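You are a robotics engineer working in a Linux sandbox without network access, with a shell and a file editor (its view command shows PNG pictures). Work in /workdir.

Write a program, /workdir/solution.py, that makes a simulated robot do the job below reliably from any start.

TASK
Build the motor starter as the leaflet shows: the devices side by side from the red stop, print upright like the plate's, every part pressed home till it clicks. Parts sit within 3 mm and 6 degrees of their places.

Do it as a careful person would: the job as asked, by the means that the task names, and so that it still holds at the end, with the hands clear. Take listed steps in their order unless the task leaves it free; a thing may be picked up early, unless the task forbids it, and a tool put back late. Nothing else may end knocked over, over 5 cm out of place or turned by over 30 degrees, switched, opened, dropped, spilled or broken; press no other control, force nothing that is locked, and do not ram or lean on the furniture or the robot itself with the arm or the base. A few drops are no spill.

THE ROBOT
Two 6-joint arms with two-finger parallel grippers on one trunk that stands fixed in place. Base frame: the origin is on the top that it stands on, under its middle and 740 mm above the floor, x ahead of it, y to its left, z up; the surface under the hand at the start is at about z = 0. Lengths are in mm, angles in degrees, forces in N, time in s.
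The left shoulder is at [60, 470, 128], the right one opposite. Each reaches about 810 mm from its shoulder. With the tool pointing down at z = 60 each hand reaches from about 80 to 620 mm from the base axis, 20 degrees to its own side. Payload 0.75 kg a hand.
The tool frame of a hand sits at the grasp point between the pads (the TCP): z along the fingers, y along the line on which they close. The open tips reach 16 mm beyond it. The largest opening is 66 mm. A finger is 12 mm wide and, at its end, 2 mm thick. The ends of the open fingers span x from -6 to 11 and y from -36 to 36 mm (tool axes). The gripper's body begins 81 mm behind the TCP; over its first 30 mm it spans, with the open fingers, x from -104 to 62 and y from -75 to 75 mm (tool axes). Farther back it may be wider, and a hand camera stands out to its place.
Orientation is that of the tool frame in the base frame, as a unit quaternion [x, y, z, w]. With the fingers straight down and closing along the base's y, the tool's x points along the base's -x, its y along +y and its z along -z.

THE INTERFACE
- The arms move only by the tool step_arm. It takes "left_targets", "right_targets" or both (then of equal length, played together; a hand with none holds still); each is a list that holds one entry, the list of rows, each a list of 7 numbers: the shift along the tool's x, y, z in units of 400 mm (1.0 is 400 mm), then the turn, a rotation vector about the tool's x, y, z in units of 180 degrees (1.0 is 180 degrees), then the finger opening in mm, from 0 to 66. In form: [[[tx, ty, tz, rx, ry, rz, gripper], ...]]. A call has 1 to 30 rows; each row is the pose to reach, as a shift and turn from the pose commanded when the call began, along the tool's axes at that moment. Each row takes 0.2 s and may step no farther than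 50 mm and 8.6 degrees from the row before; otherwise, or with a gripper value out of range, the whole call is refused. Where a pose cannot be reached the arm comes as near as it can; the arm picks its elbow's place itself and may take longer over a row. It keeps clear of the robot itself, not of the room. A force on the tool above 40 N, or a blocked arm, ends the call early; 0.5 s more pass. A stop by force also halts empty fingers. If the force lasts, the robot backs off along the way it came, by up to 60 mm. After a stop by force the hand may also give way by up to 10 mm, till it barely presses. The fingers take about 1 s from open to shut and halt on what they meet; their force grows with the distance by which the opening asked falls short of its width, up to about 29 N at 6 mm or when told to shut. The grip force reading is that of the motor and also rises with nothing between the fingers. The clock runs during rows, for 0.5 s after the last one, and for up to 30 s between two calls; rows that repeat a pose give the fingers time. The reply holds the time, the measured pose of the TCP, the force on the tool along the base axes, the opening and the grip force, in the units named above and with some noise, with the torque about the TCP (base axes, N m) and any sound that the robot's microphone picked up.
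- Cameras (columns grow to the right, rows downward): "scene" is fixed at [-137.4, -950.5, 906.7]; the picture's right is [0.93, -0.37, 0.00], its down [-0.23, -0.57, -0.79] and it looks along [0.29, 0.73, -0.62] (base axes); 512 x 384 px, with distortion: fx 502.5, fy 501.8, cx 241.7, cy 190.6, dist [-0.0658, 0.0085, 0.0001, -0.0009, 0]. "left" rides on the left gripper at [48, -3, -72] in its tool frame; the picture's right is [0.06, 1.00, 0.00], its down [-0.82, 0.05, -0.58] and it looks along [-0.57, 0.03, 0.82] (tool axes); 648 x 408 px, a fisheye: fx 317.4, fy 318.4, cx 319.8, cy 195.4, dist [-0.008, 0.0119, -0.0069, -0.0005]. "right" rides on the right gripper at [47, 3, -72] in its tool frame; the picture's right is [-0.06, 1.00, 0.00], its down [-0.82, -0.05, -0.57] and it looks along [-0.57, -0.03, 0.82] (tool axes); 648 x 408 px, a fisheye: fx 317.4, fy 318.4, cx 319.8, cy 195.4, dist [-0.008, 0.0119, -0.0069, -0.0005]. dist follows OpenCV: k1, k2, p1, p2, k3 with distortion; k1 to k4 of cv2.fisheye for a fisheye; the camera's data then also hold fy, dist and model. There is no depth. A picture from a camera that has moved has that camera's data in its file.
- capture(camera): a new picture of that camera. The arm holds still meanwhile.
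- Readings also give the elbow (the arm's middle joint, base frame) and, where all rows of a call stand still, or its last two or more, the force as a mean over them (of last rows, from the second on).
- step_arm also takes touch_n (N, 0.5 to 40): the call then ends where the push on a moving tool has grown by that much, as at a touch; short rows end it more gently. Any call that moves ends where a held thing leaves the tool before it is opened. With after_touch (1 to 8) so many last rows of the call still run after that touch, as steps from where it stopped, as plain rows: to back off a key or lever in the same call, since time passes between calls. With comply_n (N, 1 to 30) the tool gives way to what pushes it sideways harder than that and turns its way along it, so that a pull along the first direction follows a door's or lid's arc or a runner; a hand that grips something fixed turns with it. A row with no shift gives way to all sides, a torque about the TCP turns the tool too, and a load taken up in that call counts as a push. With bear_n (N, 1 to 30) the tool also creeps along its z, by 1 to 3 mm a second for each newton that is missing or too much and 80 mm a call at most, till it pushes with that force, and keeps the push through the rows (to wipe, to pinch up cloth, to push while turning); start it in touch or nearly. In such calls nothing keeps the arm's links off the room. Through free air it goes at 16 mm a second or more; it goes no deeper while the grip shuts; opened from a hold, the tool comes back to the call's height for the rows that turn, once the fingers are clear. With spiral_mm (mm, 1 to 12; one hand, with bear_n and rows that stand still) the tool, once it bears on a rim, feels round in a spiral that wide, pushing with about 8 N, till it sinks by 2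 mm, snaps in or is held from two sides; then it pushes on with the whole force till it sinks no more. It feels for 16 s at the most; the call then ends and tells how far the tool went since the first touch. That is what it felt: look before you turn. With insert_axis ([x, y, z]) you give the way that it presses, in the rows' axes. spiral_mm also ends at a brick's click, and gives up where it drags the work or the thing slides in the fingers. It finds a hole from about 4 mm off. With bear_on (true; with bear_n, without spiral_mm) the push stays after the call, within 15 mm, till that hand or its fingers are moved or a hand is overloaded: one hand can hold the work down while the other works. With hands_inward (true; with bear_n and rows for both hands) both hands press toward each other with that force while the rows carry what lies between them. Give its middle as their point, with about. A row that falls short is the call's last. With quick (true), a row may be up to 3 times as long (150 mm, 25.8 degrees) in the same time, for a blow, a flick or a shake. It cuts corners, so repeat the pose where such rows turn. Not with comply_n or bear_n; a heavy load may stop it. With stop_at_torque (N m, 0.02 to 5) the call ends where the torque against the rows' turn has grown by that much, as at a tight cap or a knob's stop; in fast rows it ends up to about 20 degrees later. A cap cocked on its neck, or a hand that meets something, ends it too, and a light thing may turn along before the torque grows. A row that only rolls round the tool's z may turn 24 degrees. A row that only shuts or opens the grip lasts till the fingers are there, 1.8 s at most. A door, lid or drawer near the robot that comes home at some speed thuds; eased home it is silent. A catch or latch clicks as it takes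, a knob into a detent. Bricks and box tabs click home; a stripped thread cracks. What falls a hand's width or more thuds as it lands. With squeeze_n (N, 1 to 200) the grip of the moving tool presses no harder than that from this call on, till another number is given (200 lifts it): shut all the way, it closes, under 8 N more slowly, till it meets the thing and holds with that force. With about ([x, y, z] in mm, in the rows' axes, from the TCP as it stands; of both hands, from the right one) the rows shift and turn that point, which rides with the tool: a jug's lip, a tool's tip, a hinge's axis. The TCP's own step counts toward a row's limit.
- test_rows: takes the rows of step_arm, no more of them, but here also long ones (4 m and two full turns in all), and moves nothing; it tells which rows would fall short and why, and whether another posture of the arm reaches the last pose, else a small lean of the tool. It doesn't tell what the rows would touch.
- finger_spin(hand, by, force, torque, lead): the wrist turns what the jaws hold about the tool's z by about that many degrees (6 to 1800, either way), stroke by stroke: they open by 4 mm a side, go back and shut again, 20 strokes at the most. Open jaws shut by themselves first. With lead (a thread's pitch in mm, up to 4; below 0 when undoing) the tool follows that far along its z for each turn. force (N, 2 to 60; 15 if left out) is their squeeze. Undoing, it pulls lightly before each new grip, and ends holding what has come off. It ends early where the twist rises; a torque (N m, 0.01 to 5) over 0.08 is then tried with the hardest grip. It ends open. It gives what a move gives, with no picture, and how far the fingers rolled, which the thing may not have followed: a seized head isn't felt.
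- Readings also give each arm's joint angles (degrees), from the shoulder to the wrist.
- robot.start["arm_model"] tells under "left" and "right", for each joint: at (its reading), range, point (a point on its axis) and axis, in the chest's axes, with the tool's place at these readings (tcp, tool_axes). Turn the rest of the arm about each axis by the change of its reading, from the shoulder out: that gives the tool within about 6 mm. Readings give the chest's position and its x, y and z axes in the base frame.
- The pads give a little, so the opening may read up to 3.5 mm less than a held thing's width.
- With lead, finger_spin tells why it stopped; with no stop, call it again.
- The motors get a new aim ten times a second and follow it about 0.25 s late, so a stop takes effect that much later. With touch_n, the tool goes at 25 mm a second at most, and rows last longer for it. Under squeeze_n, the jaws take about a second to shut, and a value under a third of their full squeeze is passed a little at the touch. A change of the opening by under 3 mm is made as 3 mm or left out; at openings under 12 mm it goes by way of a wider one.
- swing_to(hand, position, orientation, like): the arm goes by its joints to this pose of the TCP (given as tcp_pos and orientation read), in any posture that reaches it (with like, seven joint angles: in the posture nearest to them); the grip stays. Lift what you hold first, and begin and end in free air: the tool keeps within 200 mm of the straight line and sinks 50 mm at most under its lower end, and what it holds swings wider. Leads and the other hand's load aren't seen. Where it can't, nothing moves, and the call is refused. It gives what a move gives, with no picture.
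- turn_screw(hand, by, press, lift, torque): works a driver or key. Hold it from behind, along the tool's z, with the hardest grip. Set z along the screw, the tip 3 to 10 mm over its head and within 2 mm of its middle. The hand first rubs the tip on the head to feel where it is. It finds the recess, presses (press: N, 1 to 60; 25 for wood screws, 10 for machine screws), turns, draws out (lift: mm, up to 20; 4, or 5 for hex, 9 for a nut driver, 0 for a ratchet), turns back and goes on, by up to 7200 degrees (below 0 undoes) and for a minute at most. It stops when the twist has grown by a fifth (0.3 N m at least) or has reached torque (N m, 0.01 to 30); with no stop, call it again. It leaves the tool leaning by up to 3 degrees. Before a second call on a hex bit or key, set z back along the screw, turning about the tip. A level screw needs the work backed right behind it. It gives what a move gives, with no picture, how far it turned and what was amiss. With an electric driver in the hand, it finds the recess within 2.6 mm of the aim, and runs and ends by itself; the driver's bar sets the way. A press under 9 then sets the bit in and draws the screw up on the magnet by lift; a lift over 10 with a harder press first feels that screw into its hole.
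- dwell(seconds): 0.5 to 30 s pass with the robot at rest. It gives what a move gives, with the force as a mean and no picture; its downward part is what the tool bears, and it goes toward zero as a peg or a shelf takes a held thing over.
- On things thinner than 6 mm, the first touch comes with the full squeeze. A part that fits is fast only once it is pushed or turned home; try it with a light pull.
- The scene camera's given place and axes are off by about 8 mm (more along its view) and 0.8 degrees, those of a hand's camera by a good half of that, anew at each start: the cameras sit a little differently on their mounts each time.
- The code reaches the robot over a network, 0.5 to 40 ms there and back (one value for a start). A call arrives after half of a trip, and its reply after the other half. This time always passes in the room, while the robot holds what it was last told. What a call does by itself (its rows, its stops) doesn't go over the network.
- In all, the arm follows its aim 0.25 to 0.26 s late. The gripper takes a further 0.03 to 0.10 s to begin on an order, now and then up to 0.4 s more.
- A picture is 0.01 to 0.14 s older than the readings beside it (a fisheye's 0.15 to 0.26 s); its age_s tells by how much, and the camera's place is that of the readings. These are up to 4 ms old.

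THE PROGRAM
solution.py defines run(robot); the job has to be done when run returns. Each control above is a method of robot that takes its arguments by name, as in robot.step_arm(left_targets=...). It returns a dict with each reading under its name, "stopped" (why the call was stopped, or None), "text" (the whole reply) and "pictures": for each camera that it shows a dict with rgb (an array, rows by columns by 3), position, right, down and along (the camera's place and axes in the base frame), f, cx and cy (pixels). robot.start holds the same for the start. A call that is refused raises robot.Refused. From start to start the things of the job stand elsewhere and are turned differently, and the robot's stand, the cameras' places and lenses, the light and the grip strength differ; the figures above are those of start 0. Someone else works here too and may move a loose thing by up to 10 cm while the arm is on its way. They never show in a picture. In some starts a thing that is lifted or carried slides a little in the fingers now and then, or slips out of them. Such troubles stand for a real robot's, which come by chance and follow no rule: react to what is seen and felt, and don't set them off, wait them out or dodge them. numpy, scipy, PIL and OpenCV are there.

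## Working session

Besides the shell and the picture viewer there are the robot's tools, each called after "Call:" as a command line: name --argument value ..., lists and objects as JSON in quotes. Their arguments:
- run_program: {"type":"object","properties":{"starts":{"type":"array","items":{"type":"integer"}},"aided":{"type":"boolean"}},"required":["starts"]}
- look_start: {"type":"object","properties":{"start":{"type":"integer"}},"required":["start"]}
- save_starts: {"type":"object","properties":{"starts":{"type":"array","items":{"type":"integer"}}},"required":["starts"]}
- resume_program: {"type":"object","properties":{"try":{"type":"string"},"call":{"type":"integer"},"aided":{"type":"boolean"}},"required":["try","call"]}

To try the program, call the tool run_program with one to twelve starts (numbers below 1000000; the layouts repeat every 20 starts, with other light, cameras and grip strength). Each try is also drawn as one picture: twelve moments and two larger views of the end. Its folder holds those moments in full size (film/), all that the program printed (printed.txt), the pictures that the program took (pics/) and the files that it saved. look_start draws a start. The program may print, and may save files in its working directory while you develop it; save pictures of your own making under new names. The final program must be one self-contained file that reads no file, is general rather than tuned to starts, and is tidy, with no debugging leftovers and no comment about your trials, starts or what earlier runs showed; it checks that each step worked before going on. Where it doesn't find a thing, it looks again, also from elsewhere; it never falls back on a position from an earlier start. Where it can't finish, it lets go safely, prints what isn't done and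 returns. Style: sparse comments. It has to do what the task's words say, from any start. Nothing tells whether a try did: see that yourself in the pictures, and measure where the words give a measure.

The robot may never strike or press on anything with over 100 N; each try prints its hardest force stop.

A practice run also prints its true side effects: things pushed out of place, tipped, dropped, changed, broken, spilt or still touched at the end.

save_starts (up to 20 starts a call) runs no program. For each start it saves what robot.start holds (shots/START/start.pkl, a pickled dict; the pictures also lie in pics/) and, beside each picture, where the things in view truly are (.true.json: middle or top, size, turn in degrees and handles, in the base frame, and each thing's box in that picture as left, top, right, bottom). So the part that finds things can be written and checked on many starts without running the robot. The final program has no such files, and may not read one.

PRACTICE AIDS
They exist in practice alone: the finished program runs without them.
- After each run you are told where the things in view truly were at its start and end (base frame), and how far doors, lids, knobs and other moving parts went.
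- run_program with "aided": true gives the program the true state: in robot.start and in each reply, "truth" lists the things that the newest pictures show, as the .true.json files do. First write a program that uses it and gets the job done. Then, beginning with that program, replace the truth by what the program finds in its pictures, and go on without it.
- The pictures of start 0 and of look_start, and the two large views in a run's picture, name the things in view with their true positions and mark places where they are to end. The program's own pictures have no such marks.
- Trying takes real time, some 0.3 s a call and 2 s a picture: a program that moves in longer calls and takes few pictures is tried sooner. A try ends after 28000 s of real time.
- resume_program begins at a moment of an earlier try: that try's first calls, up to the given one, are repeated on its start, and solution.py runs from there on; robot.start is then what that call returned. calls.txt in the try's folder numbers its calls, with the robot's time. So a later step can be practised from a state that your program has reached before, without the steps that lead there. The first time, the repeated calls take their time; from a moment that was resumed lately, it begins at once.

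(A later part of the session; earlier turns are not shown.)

View /workdir/tmp/a.png

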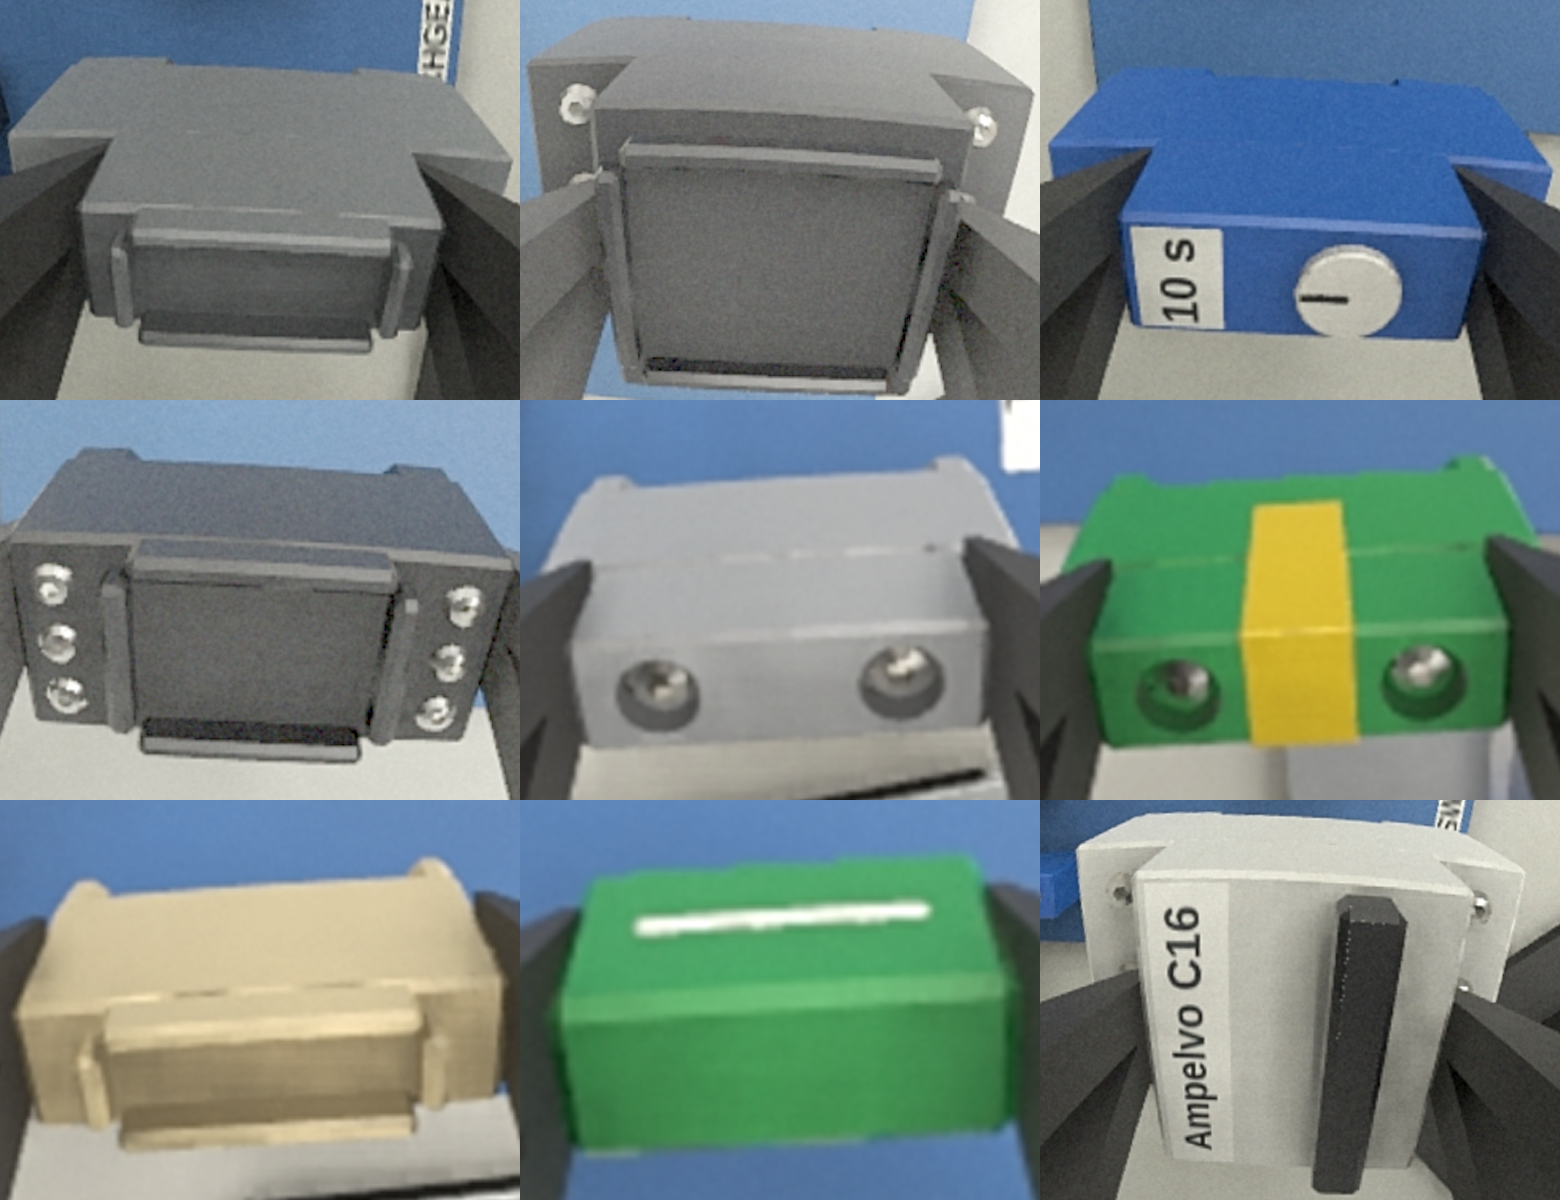

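```bash
cd /workdir && ls && cat mk.sh && wc -l src/*.py e7.py && cat src/a_geom.py src/b_shape.py src/c_parts.py
```

```text
am.py
ba.py
ba2.py
base.py
dev.py
dv.py
e1.py
e2.py
e3.py
e4.py
e5.py
e6.py
e7.py
fing.py
fr.py
fr2.py
fr3.py
fr4.py
fr5.py
lay.py
m1.py
mk.sh
mock.py
models0.py
o2.py
ortho.py
pics
runs
sheet.py
shots
solution.py
src
start0
t1.py
t10.py
t11.py
t12.py
t13.py
t2.py
t3.py
t4.py
t5.py
t6.py
t7.py
t8.py
t9.py
tmp
tri.py
#!/bin/bash
# usage: mk.sh extra files... ; concatenates src + extras into solution.py
cd /workdir; cat "$@" > solution.py; python3 -c "compile(open('solution.py').read(),'s','exec')"
   76 src/a_geom.py
   71 src/b_shape.py
   57 src/c_parts.py
  242 src/d_view.py
  202 src/e_arm.py
   47 src/f_calib.py
   58 src/g_hand.py
   16 src/log.py
   73 e7.py
  842 total
"""Builds the motor starter: finds the parts with the hand cameras, sets them on the rail and clicks them home."""
import cv2
import numpy as np
from scipy.optimize import least_squares
from scipy.spatial.transform import Rotation

norm = np.linalg.norm


# ---------------------------------------------------------------- geometry

def rot(vector):
    return Rotation.from_rotvec(np.asarray(vector, float), degrees=True).as_matrix()


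def rotvec(matrix):
    return Rotation.from_matrix(matrix).as_rotvec(degrees=True)


def pose(position=(0, 0, 0), matrix=None):
    T = np.eye(4)
    T[:3, 3] = position
    if matrix is not None:
        T[:3, :3] = matrix
    return T


def flat(x, y, z, yaw):
    return pose((x, y, z), rot((0, 0, yaw)))


def inv(T):
    return np.linalg.inv(T)


def apply(T, points):
    return np.asarray(points, float) @ T[:3, :3].T + T[:3, 3]


def motion(six):
    return pose(six[:3], rot(six[3:]))


def as_six(T):
    return np.r_[T[:3, 3], rotvec(T[:3, :3])]


def yaw_of(T):
    return float(np.degrees(np.arctan2(T[1, 0], T[0, 0])))


def shifted(T, shift):
    return pose(shift) @ T


def wrap(angle):
    return (angle + 180) % 360 - 180


def apart(A, B):
    """The shift and turn from pose B to pose A, along the base axes."""
    return np.r_[A[:3, 3] - B[:3, 3], rotvec(A[:3, :3] @ B[:3, :3].T)]


def between(A, B, share):
    step = share * apart(B, A)
    return pose(A[:3, 3] + step[:3], rot(step[3:]) @ A[:3, :3])


def grid(*ranges):
    return np.stack(np.meshgrid(*ranges), -1).reshape(-1, len(ranges))


def tool_pose(position, yaw=0.0, tilt=0.0):
    """Fingers down; at yaw 0 the camera is on the robot's side, and a tilt brings it over the fingers."""
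    return pose(position, rot((0, 0, yaw)) @ rot((0, 180 + tilt, 0)))


# ---------------------------------------------------------------- shapes

def box(width, length, z0, z1, colour, x=0.0, y=0.0):
    return (x - width / 2, y - length / 2, z0), (x + width / 2, y + length / 2, z1), colour


class Shape:
    """A union of boxes with flat prints and round heads on it; holds pieces of its edges and spots on its skin."""

    def __init__(self, boxes, prints=(), rings=(), step=4.0):
        self.lo, self.hi, colours = (np.array(v, float) for v in zip(*boxes, *prints))
        self.solids = len(boxes)
        self.bounds = np.array([self.lo.min(0), self.hi.max(0)])
        pieces = [self.edge_pieces(i, axis, step) for i in range(len(self.lo)) for axis in range(3)]
        for x, y, z, radius in rings:
            angle = np.linspace(0, 2 * np.pi, 7)
            circle = np.c_[x + radius * 1.1 * np.cos(angle), y + radius * 1.1 * np.sin(angle), np.full(7, z)]
            pieces.append(np.stack([circle[:-1], circle[1:]], 1))
        pieces = np.concatenate(pieces)
        _, first = np.unique(np.round(pieces.mean(1) * 2), axis=0, return_index=True)
        self.edges = pieces[np.sort(first)]
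        faces = [self.face_spots(i, axis, side, step) for i in range(self.solids) for axis in range(3) for side in (0, 1)]
        spots, normals = (np.concatenate(v) for v in zip(*faces))
        keep = self.inside(spots + normals) < 0
        for x, y, z, radius in rings:
            keep &= norm(spots - (x, y, z), axis=1) > radius + 1
        self.spots, self.normals = spots[keep], normals[keep]
        self.colours = colours[self.inside(self.spots, 0.01)]

    def inside(self, points, margin=0.0):
        """Index of the last box that holds each point, or -1. Prints count where there is a margin."""
        n = len(self.lo) if margin else self.solids
        within = ((points[:, None] > self.lo[:n] - margin) & (points[:, None] < self.hi[:n] + margin)).all(2)
        return np.where(within.any(1), n - 1 - within[:, ::-1].argmax(1), -1)

    def face_spots(self, i, axis, side, step):
        lo, hi = self.lo[i], self.hi[i]
        ticks = [np.linspace(a, b, 2 * round((b - a) / step - 0.1) + 1)[1::2] for a, b in zip(lo, hi)]
        ticks[axis] = [(lo, hi)[side][axis]]
        spots = np.stack(np.meshgrid(*ticks), -1).reshape(-1, 3)
        return spots, np.tile(np.eye(3)[axis] * (2 * side - 1), (len(spots), 1))

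    def edge_pieces(self, i, axis, step):
        lo, hi = self.lo[i], self.hi[i]
        length = hi[axis] - lo[axis]
        if length < 2:
            return np.zeros((0, 2, 3))
        ticks = np.linspace(lo[axis] + 0.5, hi[axis] - 0.5, max(1, round(length / step)) + 1)
        u, v = (axis + 1) % 3, (axis + 2) % 3
        pieces = []
        for a in {lo[u], hi[u]}:
            for b in {lo[v], hi[v]}:
                line = np.zeros((len(ticks), 3))
                line[:, axis], line[:, u], line[:, v] = ticks, a, b
                pieces.append(np.stack([line[:-1], line[1:]], 1))
        pieces = np.concatenate(pieces)
        if i >= self.solids:
            return pieces
        around = np.array([self.inside(pieces.mean(1) + 0.3 * (a * np.eye(3)[u] + b * np.eye(3)[v])) >= 0
                           for a in (-1, 1) for b in (-1, 1)])
        return pieces[around.sum(0) % 2 == 1]

    def hits(self, origin, points):
        """For rays from origin to points: the share of the way at which each first meets the shape."""
        direction = points - origin
        direction = np.where(np.abs(direction) < 1e-9, 1e-9, direction)[:, None]
        a, b = (self.lo[:self.solids] - origin) / direction, (self.hi[:self.solids] - origin) / direction
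        enter, leave = np.minimum(a, b).max(2), np.maximum(a, b).min(2)
        return np.where((enter < leave) & (leave > 0), enter, np.inf).min(1)


# ---------------------------------------------------------------- the kit
# Each thing's own axes: x along the rail away from the red stop, y up its print, z up from its foot.

GREY, PALE, WHITE, BLACK = (132, 135, 144), (180, 180, 182), (222, 222, 224), (48, 48, 52)
BLUE, GREEN, YELLOW, BEIGE = (50, 84, 165), (54, 132, 74), (198, 172, 62), (168, 154, 122)
ORANGE, RED, STEEL, BOARD_BLUE = (205, 109, 52), (180, 52, 46), (175, 176, 178), (54, 81, 128)


def device(width, length, shoulder, colour, nose=None):
    boxes = [box(width, length, 6, shoulder, colour)]
    boxes += [box(width, (length - 39.4) / 2, 0, 6, colour, y=side * (length + 39.4) / 4) for side in (-1, 1)]
    return boxes + ([box(width, nose[0], shoulder, nose[1], colour)] if nose else [])


def pocket(width, length, floor, colour):
    return [wall for side in (-1, 1) for wall in (box(2, length, floor, floor + 4.5, colour, x=side * (width / 2 + 1)),
                                                  box(width, 2, floor, floor + 4.5, colour, y=side * (length / 2 + 1)))]


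def heads(columns, y, z, radius):
    return [(x, side * y, z, radius) for x in columns for side in (-1, 1)]


def terminal(colour, band=False):
    prints = [box(11.8, 10, 12, 46, YELLOW)] if band else []
    return Shape(device(11.8, 49.6, 30, colour, (37.7, 46)), prints, heads([0], 11.1, 46.1, 3.8))


SHAPES = {
    "circuit breaker": Shape(device(52, 80, 41.5, PALE, (44.8, 64)) + [box(48, 7.8, 64, 71.5, BLACK, y=-8)],
                             [box(52, 12.5, 64, 64, WHITE, y=16.1)], heads([-17.6, 0, 17.6], 31.8, 42.4, 2.7)),
    "fuse holder": Shape(device(17.7, 80, 41.7, GREY, (45, 64)) + pocket(13.4, 31.6, 64, GREY),
                         rings=heads([0], 31.8, 42.4, 2.7)),
    "contactor": Shape(device(44.7, 79.8, 42, BLACK, (45, 64)) + pocket(32, 38.4, 63.5, BLACK),
                       rings=heads([-15.3, 0, 15.3], 31.7, 42.6, 2.8)),
    "timer": Shape(device(17.7, 79.8, 41.5, BLUE, (44.8, 63.8)),
                   [box(15.3, 11.3, 63.8, 63.8, WHITE, y=15.3)], heads([0], 31.7, 42.2, 2.7) + [(0, -6, 67, 6.6)]),
    "relay socket": Shape(device(27.6, 57.7, 31.8, BLACK) + pocket(23, 30.2, 31.8, BLACK),
                          rings=heads([-8.1, 0, 8.1], 23.9, 32.4, 2.5)),
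    "grey terminal": terminal(GREY),
    "blue terminal": terminal(BLUE),
    "earth terminal": terminal(GREEN, band=True),
    "end stop": Shape(device(13.9, 45.9, 32, BEIGE) + pocket(9.4, 29.4, 32, BEIGE)),
    "fuse carrier": Shape([box(11.7, 29.5, 0, 21.3, GREEN)]),
    "auxiliary block": Shape([box(29.8, 35.9, 0, 23, GREY)], [box(7.8, 7.8, 23, 23, RED)],
                             heads([-6.9, 6.9], 11.8, 23.6, 2.2)),
    "relay": Shape([box(20.8, 27.9, 0, 33.4, ORANGE)], [box(7.5, 9.5, 33.4, 33.4, BLACK)]),
    "marker": Shape([box(7.6, 27.7, 0, 21.8, YELLOW)], [box(5.4, 23, 21.8, 21.8, WHITE)]),
}
BOARD = Shape([box(240, 280, 0, 8, BOARD_BLUE)], [box(121, 12, 8, 8, WHITE, y=-130.6)], step=8)
PLATE = Shape([box(300, 136, 0, 12, STEEL), box(11.5, 45.6, 12, 47.6, RED, x=-126.3)]
              + [box(276, 4.9, 18.5, 19.5, STEEL, y=side * 15.05) for side in (-1, 1)],
              [box(290.5, 14.2, 12, 12, WHITE, y=-54.2)]
              + [box(1.6, 12, 12, 12, WHITE, x, -54.2) for x in (-119, -66.8, -48.4, -3, 15.2, 121)],
              [(x, 0, 13.3, 3.2) for x in (-100, 0, 100)] + [(-126.3, 0, 48.5, 2.6)], step=6)
```

```bash
cd /workdir && cat src/d_view.py
```

```text
# ---------------------------------------------------------------- pictures

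FINGER_EDGES = (((8.0, 0.0, 16.2), (-1.7, 0.0, 16.2), 0.15, 0.85, 1),
                ((8.0, 2.3, 16.2), (19.27, 26.66, -40.0), 0.05, 0.85, -1),
                ((-1.7, -0.05, 16.2), (-23.74, 6.05, -45.0), 0.03, 0.95, 1))
FINGER_OUTLINE = ((-38, 10, -84), (-1.7, 0, 16.2), (8, 0, 16.2), (8, 2.3, 16.2), (19.3, 26.7, -40),
                  (25, 30, -47), (26, 90, -47))


def hues(rgb):
    """Colours in units in which about 1 tells two things apart; the table counts as (170, 170, 170)."""
    red, green, blue = np.moveaxis(np.asarray(rgb, np.float32), -1, 0)
    total = red + green + blue + 30
    return np.stack([(red - blue) / total / 0.06, (2 * green - red - blue) / total / 0.09, np.log(total) / 0.4], -1)


class Body:
    def __init__(self, shape, T=None, name=""):
        self.shape, self.T, self.name = shape, T, name


class View:
    """A hand camera's picture. tool is where the tool is believed to be, mount the camera's place on it."""

    def __init__(self, picture, tool, mount, gap):
        self.rgb, self.lens = picture["rgb"], picture
        self.tool, self.mount, self.gap = tool, mount, gap
        self.tones = cv2.GaussianBlur(16 * np.sqrt(self.rgb.astype(np.float32) + 10), (0, 0), 0.7)
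        self.clear = self.clear_mask()
        shown = self.rgb[self.clear > 0][::7].astype(np.float32)
        table = shown[(shown.min(1) > 0.7 * shown.max(1)) & (shown.max(1) > 90)]
        self.white = np.median(table, 0) if len(table) > 200 else np.full(3, 160, np.float32)
        self.hues = hues(cv2.GaussianBlur(self.rgb / self.white * 170, (0, 0), 1))
        self.grains = {}

    @property
    def camera(self):
        return self.tool @ self.mount

    def lens_map(self, points):
        radius = np.hypot(points[..., 0], points[..., 1]) + 1e-9
        angle = np.minimum(np.arctan2(radius, points[..., 2]), 1.5)
        scale = angle * np.polyval([*self.lens["dist"][3::-1], 1], angle ** 2) / radius
        return np.stack([self.lens["f"] * scale * points[..., 0] + self.lens["cx"],
                         self.lens["fy"] * scale * points[..., 1] + self.lens["cy"]], -1)

    def project(self, points):
        return self.lens_map(apply(inv(self.camera), points))

    def rays(self, pixels):
        plane = (pixels - (self.lens["cx"], self.lens["cy"])) / (self.lens["f"], self.lens["fy"])
        radius = norm(plane, axis=-1, keepdims=True) + 1e-9
        angle = radius / np.polyval([*self.lens["dist"][3::-1], 1], radius ** 2)
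        return np.concatenate([plane / radius * np.sin(angle), np.cos(angle)], -1) @ self.camera[:3, :3].T

    def on_level(self, pixels, height):
        eye, rays = self.camera[:3, 3], self.rays(pixels)
        return eye + rays * (height - eye[2]) / np.minimum(rays[..., 2:], -0.1)

    def clear_mask(self):
        """Pixels that show neither the fingers nor the lens's dark border."""
        height, width = self.rgb.shape[:2]
        mask = np.zeros((height, width), np.uint8)
        cv2.circle(mask, (round(self.lens["cx"]), round(self.lens["cy"])), round(self.lens["f"] * 1.04), 1, -1)
        corners = np.array(FINGER_OUTLINE, float) + (0, self.gap / 2, 0)
        outline = np.concatenate([np.linspace(a, b, 12) for a, b in zip(corners, corners[1:])])
        for side in (-1, 1):
            polygon = self.lens_map(apply(inv(self.mount), outline * (1, side, 1)))
            polygon = np.vstack([polygon, [width / 2 + side * width, 2 * height]])
            cv2.fillPoly(mask, [np.round(polygon).astype(np.int32)], 0)
        return cv2.erode(mask, np.ones((7, 7), np.uint8), borderValue=0).astype(np.float32)

    def sample(self, image, pixels):
        grid = np.asarray(pixels, np.float32).reshape(-1, 2)
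        spare = -len(grid) % 512
        grid = np.pad(grid, ((0, spare), (0, 0))).reshape(-1, 512, 2)
        values = cv2.remap(image, grid, None, cv2.INTER_LINEAR).reshape(-1, *image.shape[2:])
        return values[:len(values) - spare].reshape(*np.shape(pixels)[:-1], *image.shape[2:])

    def unhidden(self, points, bodies):
        eye = self.camera[:3, 3]
        seen = self.sample(self.clear, self.project(points)) > 0.99
        for body in bodies:
            back = inv(body.T)
            far = norm(points[seen] - eye, axis=1)
            seen[seen] = body.shape.hits(apply(back, eye), apply(back, points[seen])) * far > far - 0.5
        return seen

    def grain(self, blur):
        """For each pixel: the doubled angle of the edges round it, as cosine and sine, and whether it is clear."""
        if blur not in self.grains:
            slope = cv2.Scharr(self.tones, -1, 1, 0) / 32 + 1j * cv2.Scharr(self.tones, -1, 0, 1) / 32
            grey = slope.mean(2, keepdims=True)
            doubled = grey[..., 0] ** 2 + ((slope - grey) ** 2).sum(2)
            doubled *= self.clear / (np.abs(doubled) + 9)
            soft = cv2.GaussianBlur(np.dstack([doubled.real, doubled.imag]), (0, 0), blur)
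            self.grains[blur] = np.dstack([soft * np.hypot(1, blur * 0.65), self.clear]).astype(np.float32)
        return self.grains[blur]

    def edge_peaks(self, ends, reach):
        """Looks across each projected edge piece; gives its normal, and the offsets and weights of the steps there."""
        along = ends[:, 1] - ends[:, 0]
        normal = along[:, ::-1] * (-1, 1) / norm(along, axis=1)[:, None]
        offsets = np.arange(-reach - 2, reach + 3)
        spots = ends[:, None, 0] + np.linspace(0.1, 0.9, 5)[:, None] * along[:, None]
        grid = spots[:, :, None] + offsets[:, None] * normal[:, None, None]
        profile = self.sample(self.tones, grid).mean(1)
        slope = (profile[:, 2:] - profile[:, :-2]) / 2
        grey = slope.mean(2)
        strength = np.sqrt(grey ** 2 + ((slope - grey[..., None]) ** 2).sum(2))
        left, middle, right = strength[:, :-2], strength[:, 1:-1], strength[:, 2:]
        peak = (middle > left) & (middle >= right) & (self.sample(self.clear, grid[:, 2, 2:-2]) > 0.5)
        place = offsets[2:-2] + np.clip((left - right) / np.minimum(2 * (left - 2 * middle + right), -1e-6), -1, 1)
        return normal, place, np.where(peak, middle ** 2 / (middle ** 2 + 9), 0)

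    def visible_edges(self, bodies, others, most=2000):
        edges = np.concatenate([apply(body.T, body.shape.edges) for body in bodies])
        edges = edges[thin(len(edges), most)]
        ends = self.project(edges)
        edges = edges[norm(ends[:, 1] - ends[:, 0], axis=1) > 1.5]
        return edges[self.unhidden(edges.mean(1), [*bodies, *others])] if len(edges) else edges


def thin(count, most):
    return np.unique(np.linspace(0, count - 1, min(count, most)).astype(int))


def likeness(view, body, others, shifts, blur, most=110):
    """How well the body's colours and edges match the picture when it is slid by each of the shifts (x, y)."""
    def slid(points):
        base = view.project(points)
        slopes = np.stack([view.project(points + step) - base for step in np.eye(3)[:2]])
        return (base + np.tensordot(shifts, slopes, 1)).astype(np.float32)

    shape, eye = body.shape, apply(inv(body.T), view.camera[:3, 3])
    sight = eye - shape.spots
    facing = (sight * shape.normals).sum(1) / norm(sight, axis=1)
    chosen = np.flatnonzero(np.arange(len(facing)) * 0.618 % 1 < facing * min(1, 8 * most / len(facing)))
    chosen = chosen[view.unhidden(apply(body.T, shape.spots[chosen]), [body, *others])]
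    edges = view.visible_edges([body], others, 3 * most)
    if len(chosen) < 4 or len(edges) < 8:
        return np.zeros(len(shifts)), np.zeros(len(shifts))
    chosen, edges = chosen[thin(len(chosen), most)], edges[thin(len(edges), most)]
    expected = hues(shape.colours[chosen] * np.where(shape.normals[chosen, 2:] > 0.5, 1, (0.56, 0.6, 0.66)))
    leeway = 1 + 0.15 * norm(expected[:, :2], axis=1, keepdims=True) * (1, 1, 0)
    pixels = slid(apply(body.T, shape.spots[chosen]))
    distance = (((view.sample(view.hues, pixels) - expected) / leeway.astype(np.float32)) ** 2).sum(2)
    clear = view.sample(view.clear, pixels)
    colour = (clear / (1 + (distance / 2) ** 2)).sum(1) / (0.7 * clear.sum(1) + 0.3 * len(chosen))
    along = np.diff(view.project(edges), axis=1)[:, 0] @ (1, 1j)
    doubled = -(along / np.abs(along)) ** 2
    grain = view.sample(view.grain(blur), slid(edges.mean(1)))
    edge = (grain[..., 0] * doubled.real + grain[..., 1] * doubled.imag).sum(1)
    return colour, edge / (0.7 * grain[..., 2].sum(1) + 0.3 * len(edges))


def search(view, shape, around, others, reach, yaws, step=2.2):
    """The best match within reach mm of the pose around, at these turns from it; step is in pixels."""
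    far = norm(view.camera[:3, 3] - apply(around, shape.bounds.mean(0)))
    pitch = step * far / view.lens["f"]
    ticks = np.arange(-round(reach / pitch), round(reach / pitch) + 1) * pitch
    shifts, best = grid(ticks, ticks), (-1.0, around)
    for yaw in yaws:
        T = around @ flat(0, 0, 0, yaw)
        colour, edge = likeness(view, Body(shape, T), others, shifts, 0.7 * step)
        score = colour * (edge + 0.15)
        if score.max() > best[0]:
            best = score.max(), shifted(T, (*shifts[score.argmax()], 0))
    return best


class Fit:
    """Moves bodies as one till their edges lie on the picture's. spread is how far they may go (mm, degrees)."""

    def __init__(self, view, bodies, others, pivot, spread, reaches=(10, 5, 3)):
        self.six, self.support, self.count = np.zeros(6), 0.0, 0
        self.pivot = pivot
        prior = np.diag(1 / np.maximum(spread, 1e-4) ** 2)
        self.information = prior
        for reach in reaches:
            moved = [Body(body.shape, self.move @ body.T) for body in bodies]
            edges = view.visible_edges(moved, others)
            self.count = len(edges)
            if self.count < 8:
                self.support = 0.0
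                return
            ends = view.project(edges)
            normal, place, weight = view.edge_peaks(ends, reach)
            weight *= np.minimum(norm(ends[:, 1] - ends[:, 0], axis=1) / 6, 1)[:, None] ** 0.5
            points = apply(inv(self.move), edges.mean(1))
            base = view.project(edges.mean(1))

            def offset(six):
                return ((view.project(apply(self.moved_by(six), points)) - base) * normal).sum(1)

            slopes = np.stack([offset(self.six + 0.01 * e) for e in np.eye(6)], 1) / 0.01
            for width in np.geomspace(reach / 2, max(reach / 4, 0.7), 6):
                miss = place - offset(self.six)[:, None]
                belief = weight * np.exp(-0.5 * (miss / width) ** 2)
                trust = belief.sum(1) / (belief.sum(1) + 0.25)
                pull = (belief * miss).sum(1) / (belief.sum(1) + 1e-9)
                scaled = slopes.T * trust / (1.5 * width) ** 2
                self.information = scaled @ slopes + prior
                self.six = self.six + np.linalg.solve(self.information, scaled @ pull - prior @ self.six)
            self.support = float((belief.max(1)).mean())

    def moved_by(self, six):
        return self.pivot @ motion(six) @ inv(self.pivot)

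    @property
    def move(self):
        return self.moved_by(self.six)



def settle(view, shape, around, others, reach, yaws):
    """Searches near a pose and fits what it finds there. Gives the score and the pose."""
    _, T = search(view, shape, around, others, reach, yaws)
    T = Fit(view, [Body(shape, T)], others, T, (4, 4, 1.5, 0.7, 0.7, 5), (5, 3)).move @ T
    colour, edge = likeness(view, Body(shape, T), others, np.zeros((1, 2)), 1.2, 250)
    return float(colour[0] * edge[0]), T


def overlap(body, other):
    """Whether two upright bodies would stand in each other."""
    middles = [apply(inv(a.T), apply(b.T, b.shape.spots * (0.7, 0.85, 1))) for a, b in ((body, other), (other, body))]
    return any((np.abs(points[:, :2]) < a.shape.bounds[1, :2]).all(1).any() for a, points in zip((body, other), middles))


def scan(view, shape, places, others, yaws):
    """The best match anywhere within 25 mm of the places (poses), leaving out what is known to be something else."""
    found = []
    for T in places:
        colour, _ = likeness(view, Body(shape, T), others, grid(*[np.arange(-24, 25, 6.0)] * 2), 2.1, 30)
        if colour.max() > 0.4:
            found.append(search(view, shape, T, others, 26, yaws, 3))
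    found = [entry for entry in found if not any(overlap(Body(shape, entry[1]), other) for other in others)]
    found.sort(key=lambda entry: -entry[0])
    return max((settle(view, shape, T, others, 4, (-4, 0, 4)) for _, T in found[:3]),
               key=lambda entry: entry[0], default=(0.0, None))
```

```bash
cd /workdir && cat src/e_arm.py src/f_calib.py
```

```text
# ---------------------------------------------------------------- arms

JOINTS = [0, 1, 3, 4, 5, 6]
FRICTION = np.array([0.33, 0.6, 0.44, 0.12, 0.11, 0.23])  # degrees by which a sliding joint trails its aim
STIFFNESS = np.array([1.2, 4.4, 3.9, 1.4, 0.7, 0.3])  # N m per degree
SCATTER = np.array([0.1, 0.16, 0.25, 0.1, 0.16, 0.15])
UNITS = np.array([400, 400, 400, 180, 180, 180])
SMOOTH = [1, 3, 4, 5]  # the joints that can make small steps
OPEN = 66.0


class Trouble(Exception):
    pass


class Chain:
    """An arm's joints, from the robot's own model."""

    def __init__(self, model, chest):
        self.at, self.range = np.array(model["at"])[JOINTS], np.array(model["range"])[JOINTS]
        self.points, axes = np.array(model["point"])[JOINTS] + chest, np.array(model["axis"])[JOINTS]
        self.axes = axes / norm(axes, axis=1)[:, None]
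        self.tool = pose(np.add(model["tcp"], chest), rot(rotvec(np.transpose(model["tool_axes"]))))

    def forward(self, angles):
        """The tool's pose and its slopes against the joints."""
        T, axes, points = np.eye(4), [], []
        for axis, point, turn in zip(self.axes, self.points, rot(self.axes * (angles - self.at)[:, None])):
            axes.append(T[:3, :3] @ axis)
            points.append(apply(T, point))
            T = T @ pose(point - turn @ point, turn)
        T = T @ self.tool
        return T, np.vstack([np.radians(np.cross(axes, T[:3, 3] - np.array(points))).T, np.transpose(axes)])

    def solve(self, goal, angles):
        for _ in range(40):
            T, slopes = self.forward(angles)
            miss = apart(goal, T)
            if np.abs(miss).max() < 0.002:
                inside = (angles > self.range[:, 0]) & (angles < self.range[:, 1])
                return angles if inside.all() else None
            step = np.linalg.solve(slopes.T @ slopes + 1e-5 * np.eye(6), slopes.T @ miss)
            angles = angles + step * min(1, 15 / np.abs(step).max())
        return None


class Sag:
    """How far the joints rest from their aims, learnt on the way. The state holds each joint's own share, the
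    weights that the arm and its load hang on them, and the error in the pose that is believed to be commanded."""

    def __init__(self, chain):
        self.chain = chain
        self.state = np.r_[0, 0.35, -0.1, 0, 0.4, 0, -1, 0.8, 3.3, 0.016, 0, np.zeros(6)]
        self.doubt = np.diag(np.r_[np.full(6, 0.25), 2, 1, 2, 0.01, 0, 3, 3, 3, 0.7, 0.7, 0.7] ** 2)

    def terms(self, angles):
        T, slopes = self.chain.forward(angles)
        points = np.array([[0, 0, 0], [100, 0, 0], [0, 0, -186], [0, 0, 30]]) @ T[:3, :3].T
        levers = np.degrees(slopes[2] + np.radians(np.cross(slopes[3:].T, points[:, None])[..., 2])) / -1000 / STIFFNESS
        return np.c_[np.eye(6), levers[:3].T, np.eye(6)[1] * angles[1], levers[3], inv(slopes)]

    def at(self, angles):
        return self.terms(angles) @ self.state

    def carry(self, weight):
        self.state[10], self.doubt[10], self.doubt[:, 10] = weight, 0, 0
        self.doubt[10, 10] = (0.3 * weight) ** 2

    def lose_track(self):
        self.doubt[11:, 11:] += np.diag([6, 6, 6, 1.5, 1.5, 1.5]) ** 2

    def learn(self, angles, surprise, joints):
        """Gives the shift and turn by which the commanded pose has to be corrected."""
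        self.doubt[:6, :6] += 0.05 ** 2 * np.eye(6)
        terms = self.terms(angles)[joints]
        gain = self.doubt @ terms.T @ inv(terms @ self.doubt @ terms.T + np.diag(SCATTER[joints] ** 2))
        self.state += gain @ surprise[joints]
        self.doubt -= gain @ terms @ self.doubt
        correction, self.state[11:] = self.state[11:].copy(), 0
        return correction


class Arm:
    """Moves one tool to true poses: allows for the joints' offsets, their sag and their friction."""

    def __init__(self, robot, side):
        self.robot, self.side = robot, side
        self.chain = Chain(robot.start["arm_model"][side], np.array(robot.start["chest position"]))
        self.errors, self.sag = np.zeros(9), Sag(self.chain)
        self.opening, self.heard = OPEN, ""
        self.read(robot.start)
        self.aim = self.angles - self.sag.at(self.angles)
        self.command = self.chain.forward(self.aim)[0]

    def read(self, reply):
        self.stopped = reply.get("stopped")
        self.heard += str(reply.get("heard", ""))
        self.gap = reply[self.side + "_finger_gap"]
        self.force = np.array(reply.get(self.side + "_mean force", reply[self.side + "_force"]))
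        self.reading = pose(reply[self.side + "_tcp_pos"],
                            Rotation.from_quat(reply[self.side + "_orientation"]).as_matrix())
        rounded = np.array(reply[self.side + "_joint angles"])[JOINTS]
        T, slopes = self.chain.forward(rounded)
        self.angles = rounded + np.linalg.solve(slopes.T @ slopes + 3 * np.eye(6), slopes.T @ apart(self.reading, T))

    def tool_at(self, angles, errors):
        return shifted(self.chain.forward(angles + errors[:6])[0], errors[6:])

    @property
    def tool(self):
        return self.tool_at(self.angles, self.errors)

    def angles_for(self, goal, near=None):
        near = self.angles if near is None else near
        angles = self.chain.solve(shifted(goal, -self.errors[6:]), near + self.errors[:6])
        if angles is None:
            raise Trouble("out of reach")
        return angles - self.errors[:6]

    def eased(self, goal):
        """The goal, leant toward the shoulder as far as it takes to keep the elbow bent."""
        out = np.r_[(goal[:3, 3] - self.chain.points[0])[:2], 0]
        for lean in range(0, 21, 2):
            T = pose(goal[:3, 3], rot(lean * np.cross(out / norm(out), (0, 0, 1))) @ goal[:3, :3])
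            angles = self.chain.solve(T, self.angles + self.errors[:6])
            if angles is not None and angles[2] > 42:
                break
        return T

    def slopes_at(self, point):
        """How a point given in the tool's axes shifts, and how the tool turns, with each joint."""
        T, slopes = self.chain.forward(self.angles + self.errors[:6])
        slopes[:3] += np.radians(np.cross(slopes[3:].T, T[:3, :3] @ point)).T
        return slopes

    def rows(self, aims):
        steps = [as_six(inv(self.command) @ self.chain.forward(aim)[0]) for aim in aims]
        return {self.side + "_targets": [[[*map(float, step / UNITS), self.opening] for step in steps]]}

    def send(self, aims, **options):
        self.read(self.robot.step_arm(**self.rows(aims), **options))
        self.aim = self.angles if self.stopped else aims[-1]
        self.command = self.chain.forward(self.aim)[0]
        if self.stopped:
            self.sag.lose_track()

    def follow(self, path, free=True, **options):
        """Leads each joint along the path by its friction and lets it rest at the end. A free way teaches the sag."""
        before = self.angles
        steps = np.diff([before, *path], axis=0)
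        leads = FRICTION * np.where(np.abs(steps) > 0.01 * np.abs(steps).max(1, keepdims=True), np.sign(steps), 0)
        aims = path - np.array([self.sag.at(angles) for angles in path])
        self.send([*(aims + leads), aims[-1] + leads[-1], aims[-1] + leads[-1], aims[-1]], **options)
        if free and not self.stopped:
            way = np.sign(leads[-1])
            slid = (way * (path[-1] - before) > 0.1) | (way * (path[-1] - path[len(path) // 3]) > 0.5)
            correction = self.sag.learn(self.angles, self.angles - path[-1], np.flatnonzero(slid))
            self.command = pose(self.command[:3, 3] + correction[:3], rot(correction[3:]) @ self.command[:3, :3])

    def move(self, goal, step=28.0, **options):
        """Goes straight to goal, step mm a row at most."""
        start = self.tool
        way = apart(goal, start)
        count = max(norm(way[:3]) / step, norm(way[3:]) / 5.5)
        if count > 23:
            self.move(between(start, goal, 0.5), step, **options)
            return None if self.stopped else self.move(goal, step, **options)
        steps = np.r_[0.5, np.ones(max(0, int(count) - 1)), 0.7, 0.45, 0.25, 0.1]
        path = [self.angles]
        for share in np.cumsum(steps) / steps.sum():
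            path.append(self.angles_for(between(start, goal, share), path[-1]))
        self.follow(np.array(path[1:]), **options)

    def miss(self, goal, point):
        return apply(goal, point) - apply(self.tool, point)

    def ease(self, goal, point, **options):
        """Brings a point of the tool to where it would be at goal with the shoulder and the wrist alone."""
        turn = np.zeros(6)
        wanted = np.r_[self.miss(goal, point), apart(goal, self.tool)[5]]
        turn[SMOOTH] = np.linalg.solve(self.slopes_at(point)[[0, 1, 2, 5]][:, SMOOTH], wanted)
        turn[np.abs(turn) < 0.06] = 0
        self.follow(self.angles + np.outer([0.25, 0.5, 0.75, 0.92, 1], turn), **options)

    def trim(self, goal, point, across=0.6, height=2.0):
        for _ in range(4):
            miss = self.miss(goal, point)
            if norm(miss[:2]) < across and abs(miss[2]) < height or self.stopped:
                return
            self.ease(shifted(goal, (0, 0, -miss[2] if abs(miss[2]) < height else 0)), point)

    def bear(self, force, point):
        """Pushes with about that force (base axes) at a point of the tool, by leading each joint as its load asks."""
        load = np.degrees(self.slopes_at(point)[:3].T @ force) / 1000 / STIFFNESS
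        aim = self.angles - self.sag.at(self.angles) + load + FRICTION * np.sign(load) * (0, 1, 0, 0, 0, 0)
        self.send([*np.linspace(self.aim, aim, 5)[1:], aim, aim])

    def set_opening(self, opening):
        self.opening = float(opening)
        self.read(self.robot.step_arm(**{self.side + "_targets": [[[0.0] * 6 + [self.opening]] * 3]}))


# ---------------------------------------------------------------- calibration

def mount_from_fingers(views):
    """Where the camera sits on the hand, from the outline of the open fingers against the brightest background."""
    view = views[0]
    bright = np.minimum(np.max([v.rgb.max(2) for v in views], 0), 110).astype(np.float32)
    points, across = [], []
    for start, end, first, last, outward in FINGER_EDGES:
        for side in (-1, 1):
            shares = np.linspace(first, last, 6 if start[2] == end[2] else 14)[:, None]
            line = (np.add(start, shares * np.subtract(end, start)) + (0, view.gap / 2, 0)) * (1, side, 1)
            along = np.gradient(view.lens_map(apply(inv(view.mount), line)), axis=0)
            points.append(line)
            across.append(along[:, ::-1] * (-1, 1) / norm(along, axis=1)[:, None] * side * outward)
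    points, across = np.concatenate(points), np.concatenate(across)
    best = np.zeros(3)
    for reach, count, blur in ((13, 19, 3.0), (2, 9, 1.5), (0.6, 9, 1.0)):
        shifts = best + grid(*[np.linspace(-reach, reach, count)] * 3)
        pixels = view.lens_map(apply(inv(view.mount), points - shifts[:, None]))
        image = cv2.GaussianBlur(bright, (0, 0), blur)
        step = view.sample(image, pixels + blur * across) - view.sample(image, pixels - blur * across)
        best = shifts[step.mean(1).argmax()]
    return shifted(view.mount, best)


def calibrate(arm, sightings):
    """Fits the joints' offsets to sightings (name, joint angles, tool pose, Fit) of things that lie flat and still."""
    names = sorted({sighting[0] for sighting in sightings})
    seen = {name: fit.move @ fit.pivot for name, _, _, fit in sightings}
    weights = [np.linalg.cholesky(inv(inv(fit.information) + np.diag([0.7, 0.7, 0.7, 0.15, 0.15, 0.15]) ** 2)).T
               for *_, fit in sightings]

    def places(values):
        return {name: flat(x, y, 0, yaw) for name, (x, y, yaw) in zip(names, values[9:].reshape(-1, 3))}

    def misses(values):
        place = places(values)
        rows = [weight @ as_six(inv(fit.move @ fit.pivot) @ tool @ inv(arm.tool_at(angles, values[:9])) @ place[name])
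                for (name, angles, tool, fit), weight in zip(sightings, weights)]
        return np.r_[np.concatenate(rows), values[:9] / (1, 1.5, 1.5, 4, 4, 5, 3, 3, 3)]

    start = np.concatenate([arm.errors] + [[*seen[name][:2, 3], yaw_of(seen[name])] for name in names])
    result = least_squares(misses, start, loss="soft_l1", f_scale=2)
    arm.errors = result.x[:9]
    return places(result.x), result.fun
```

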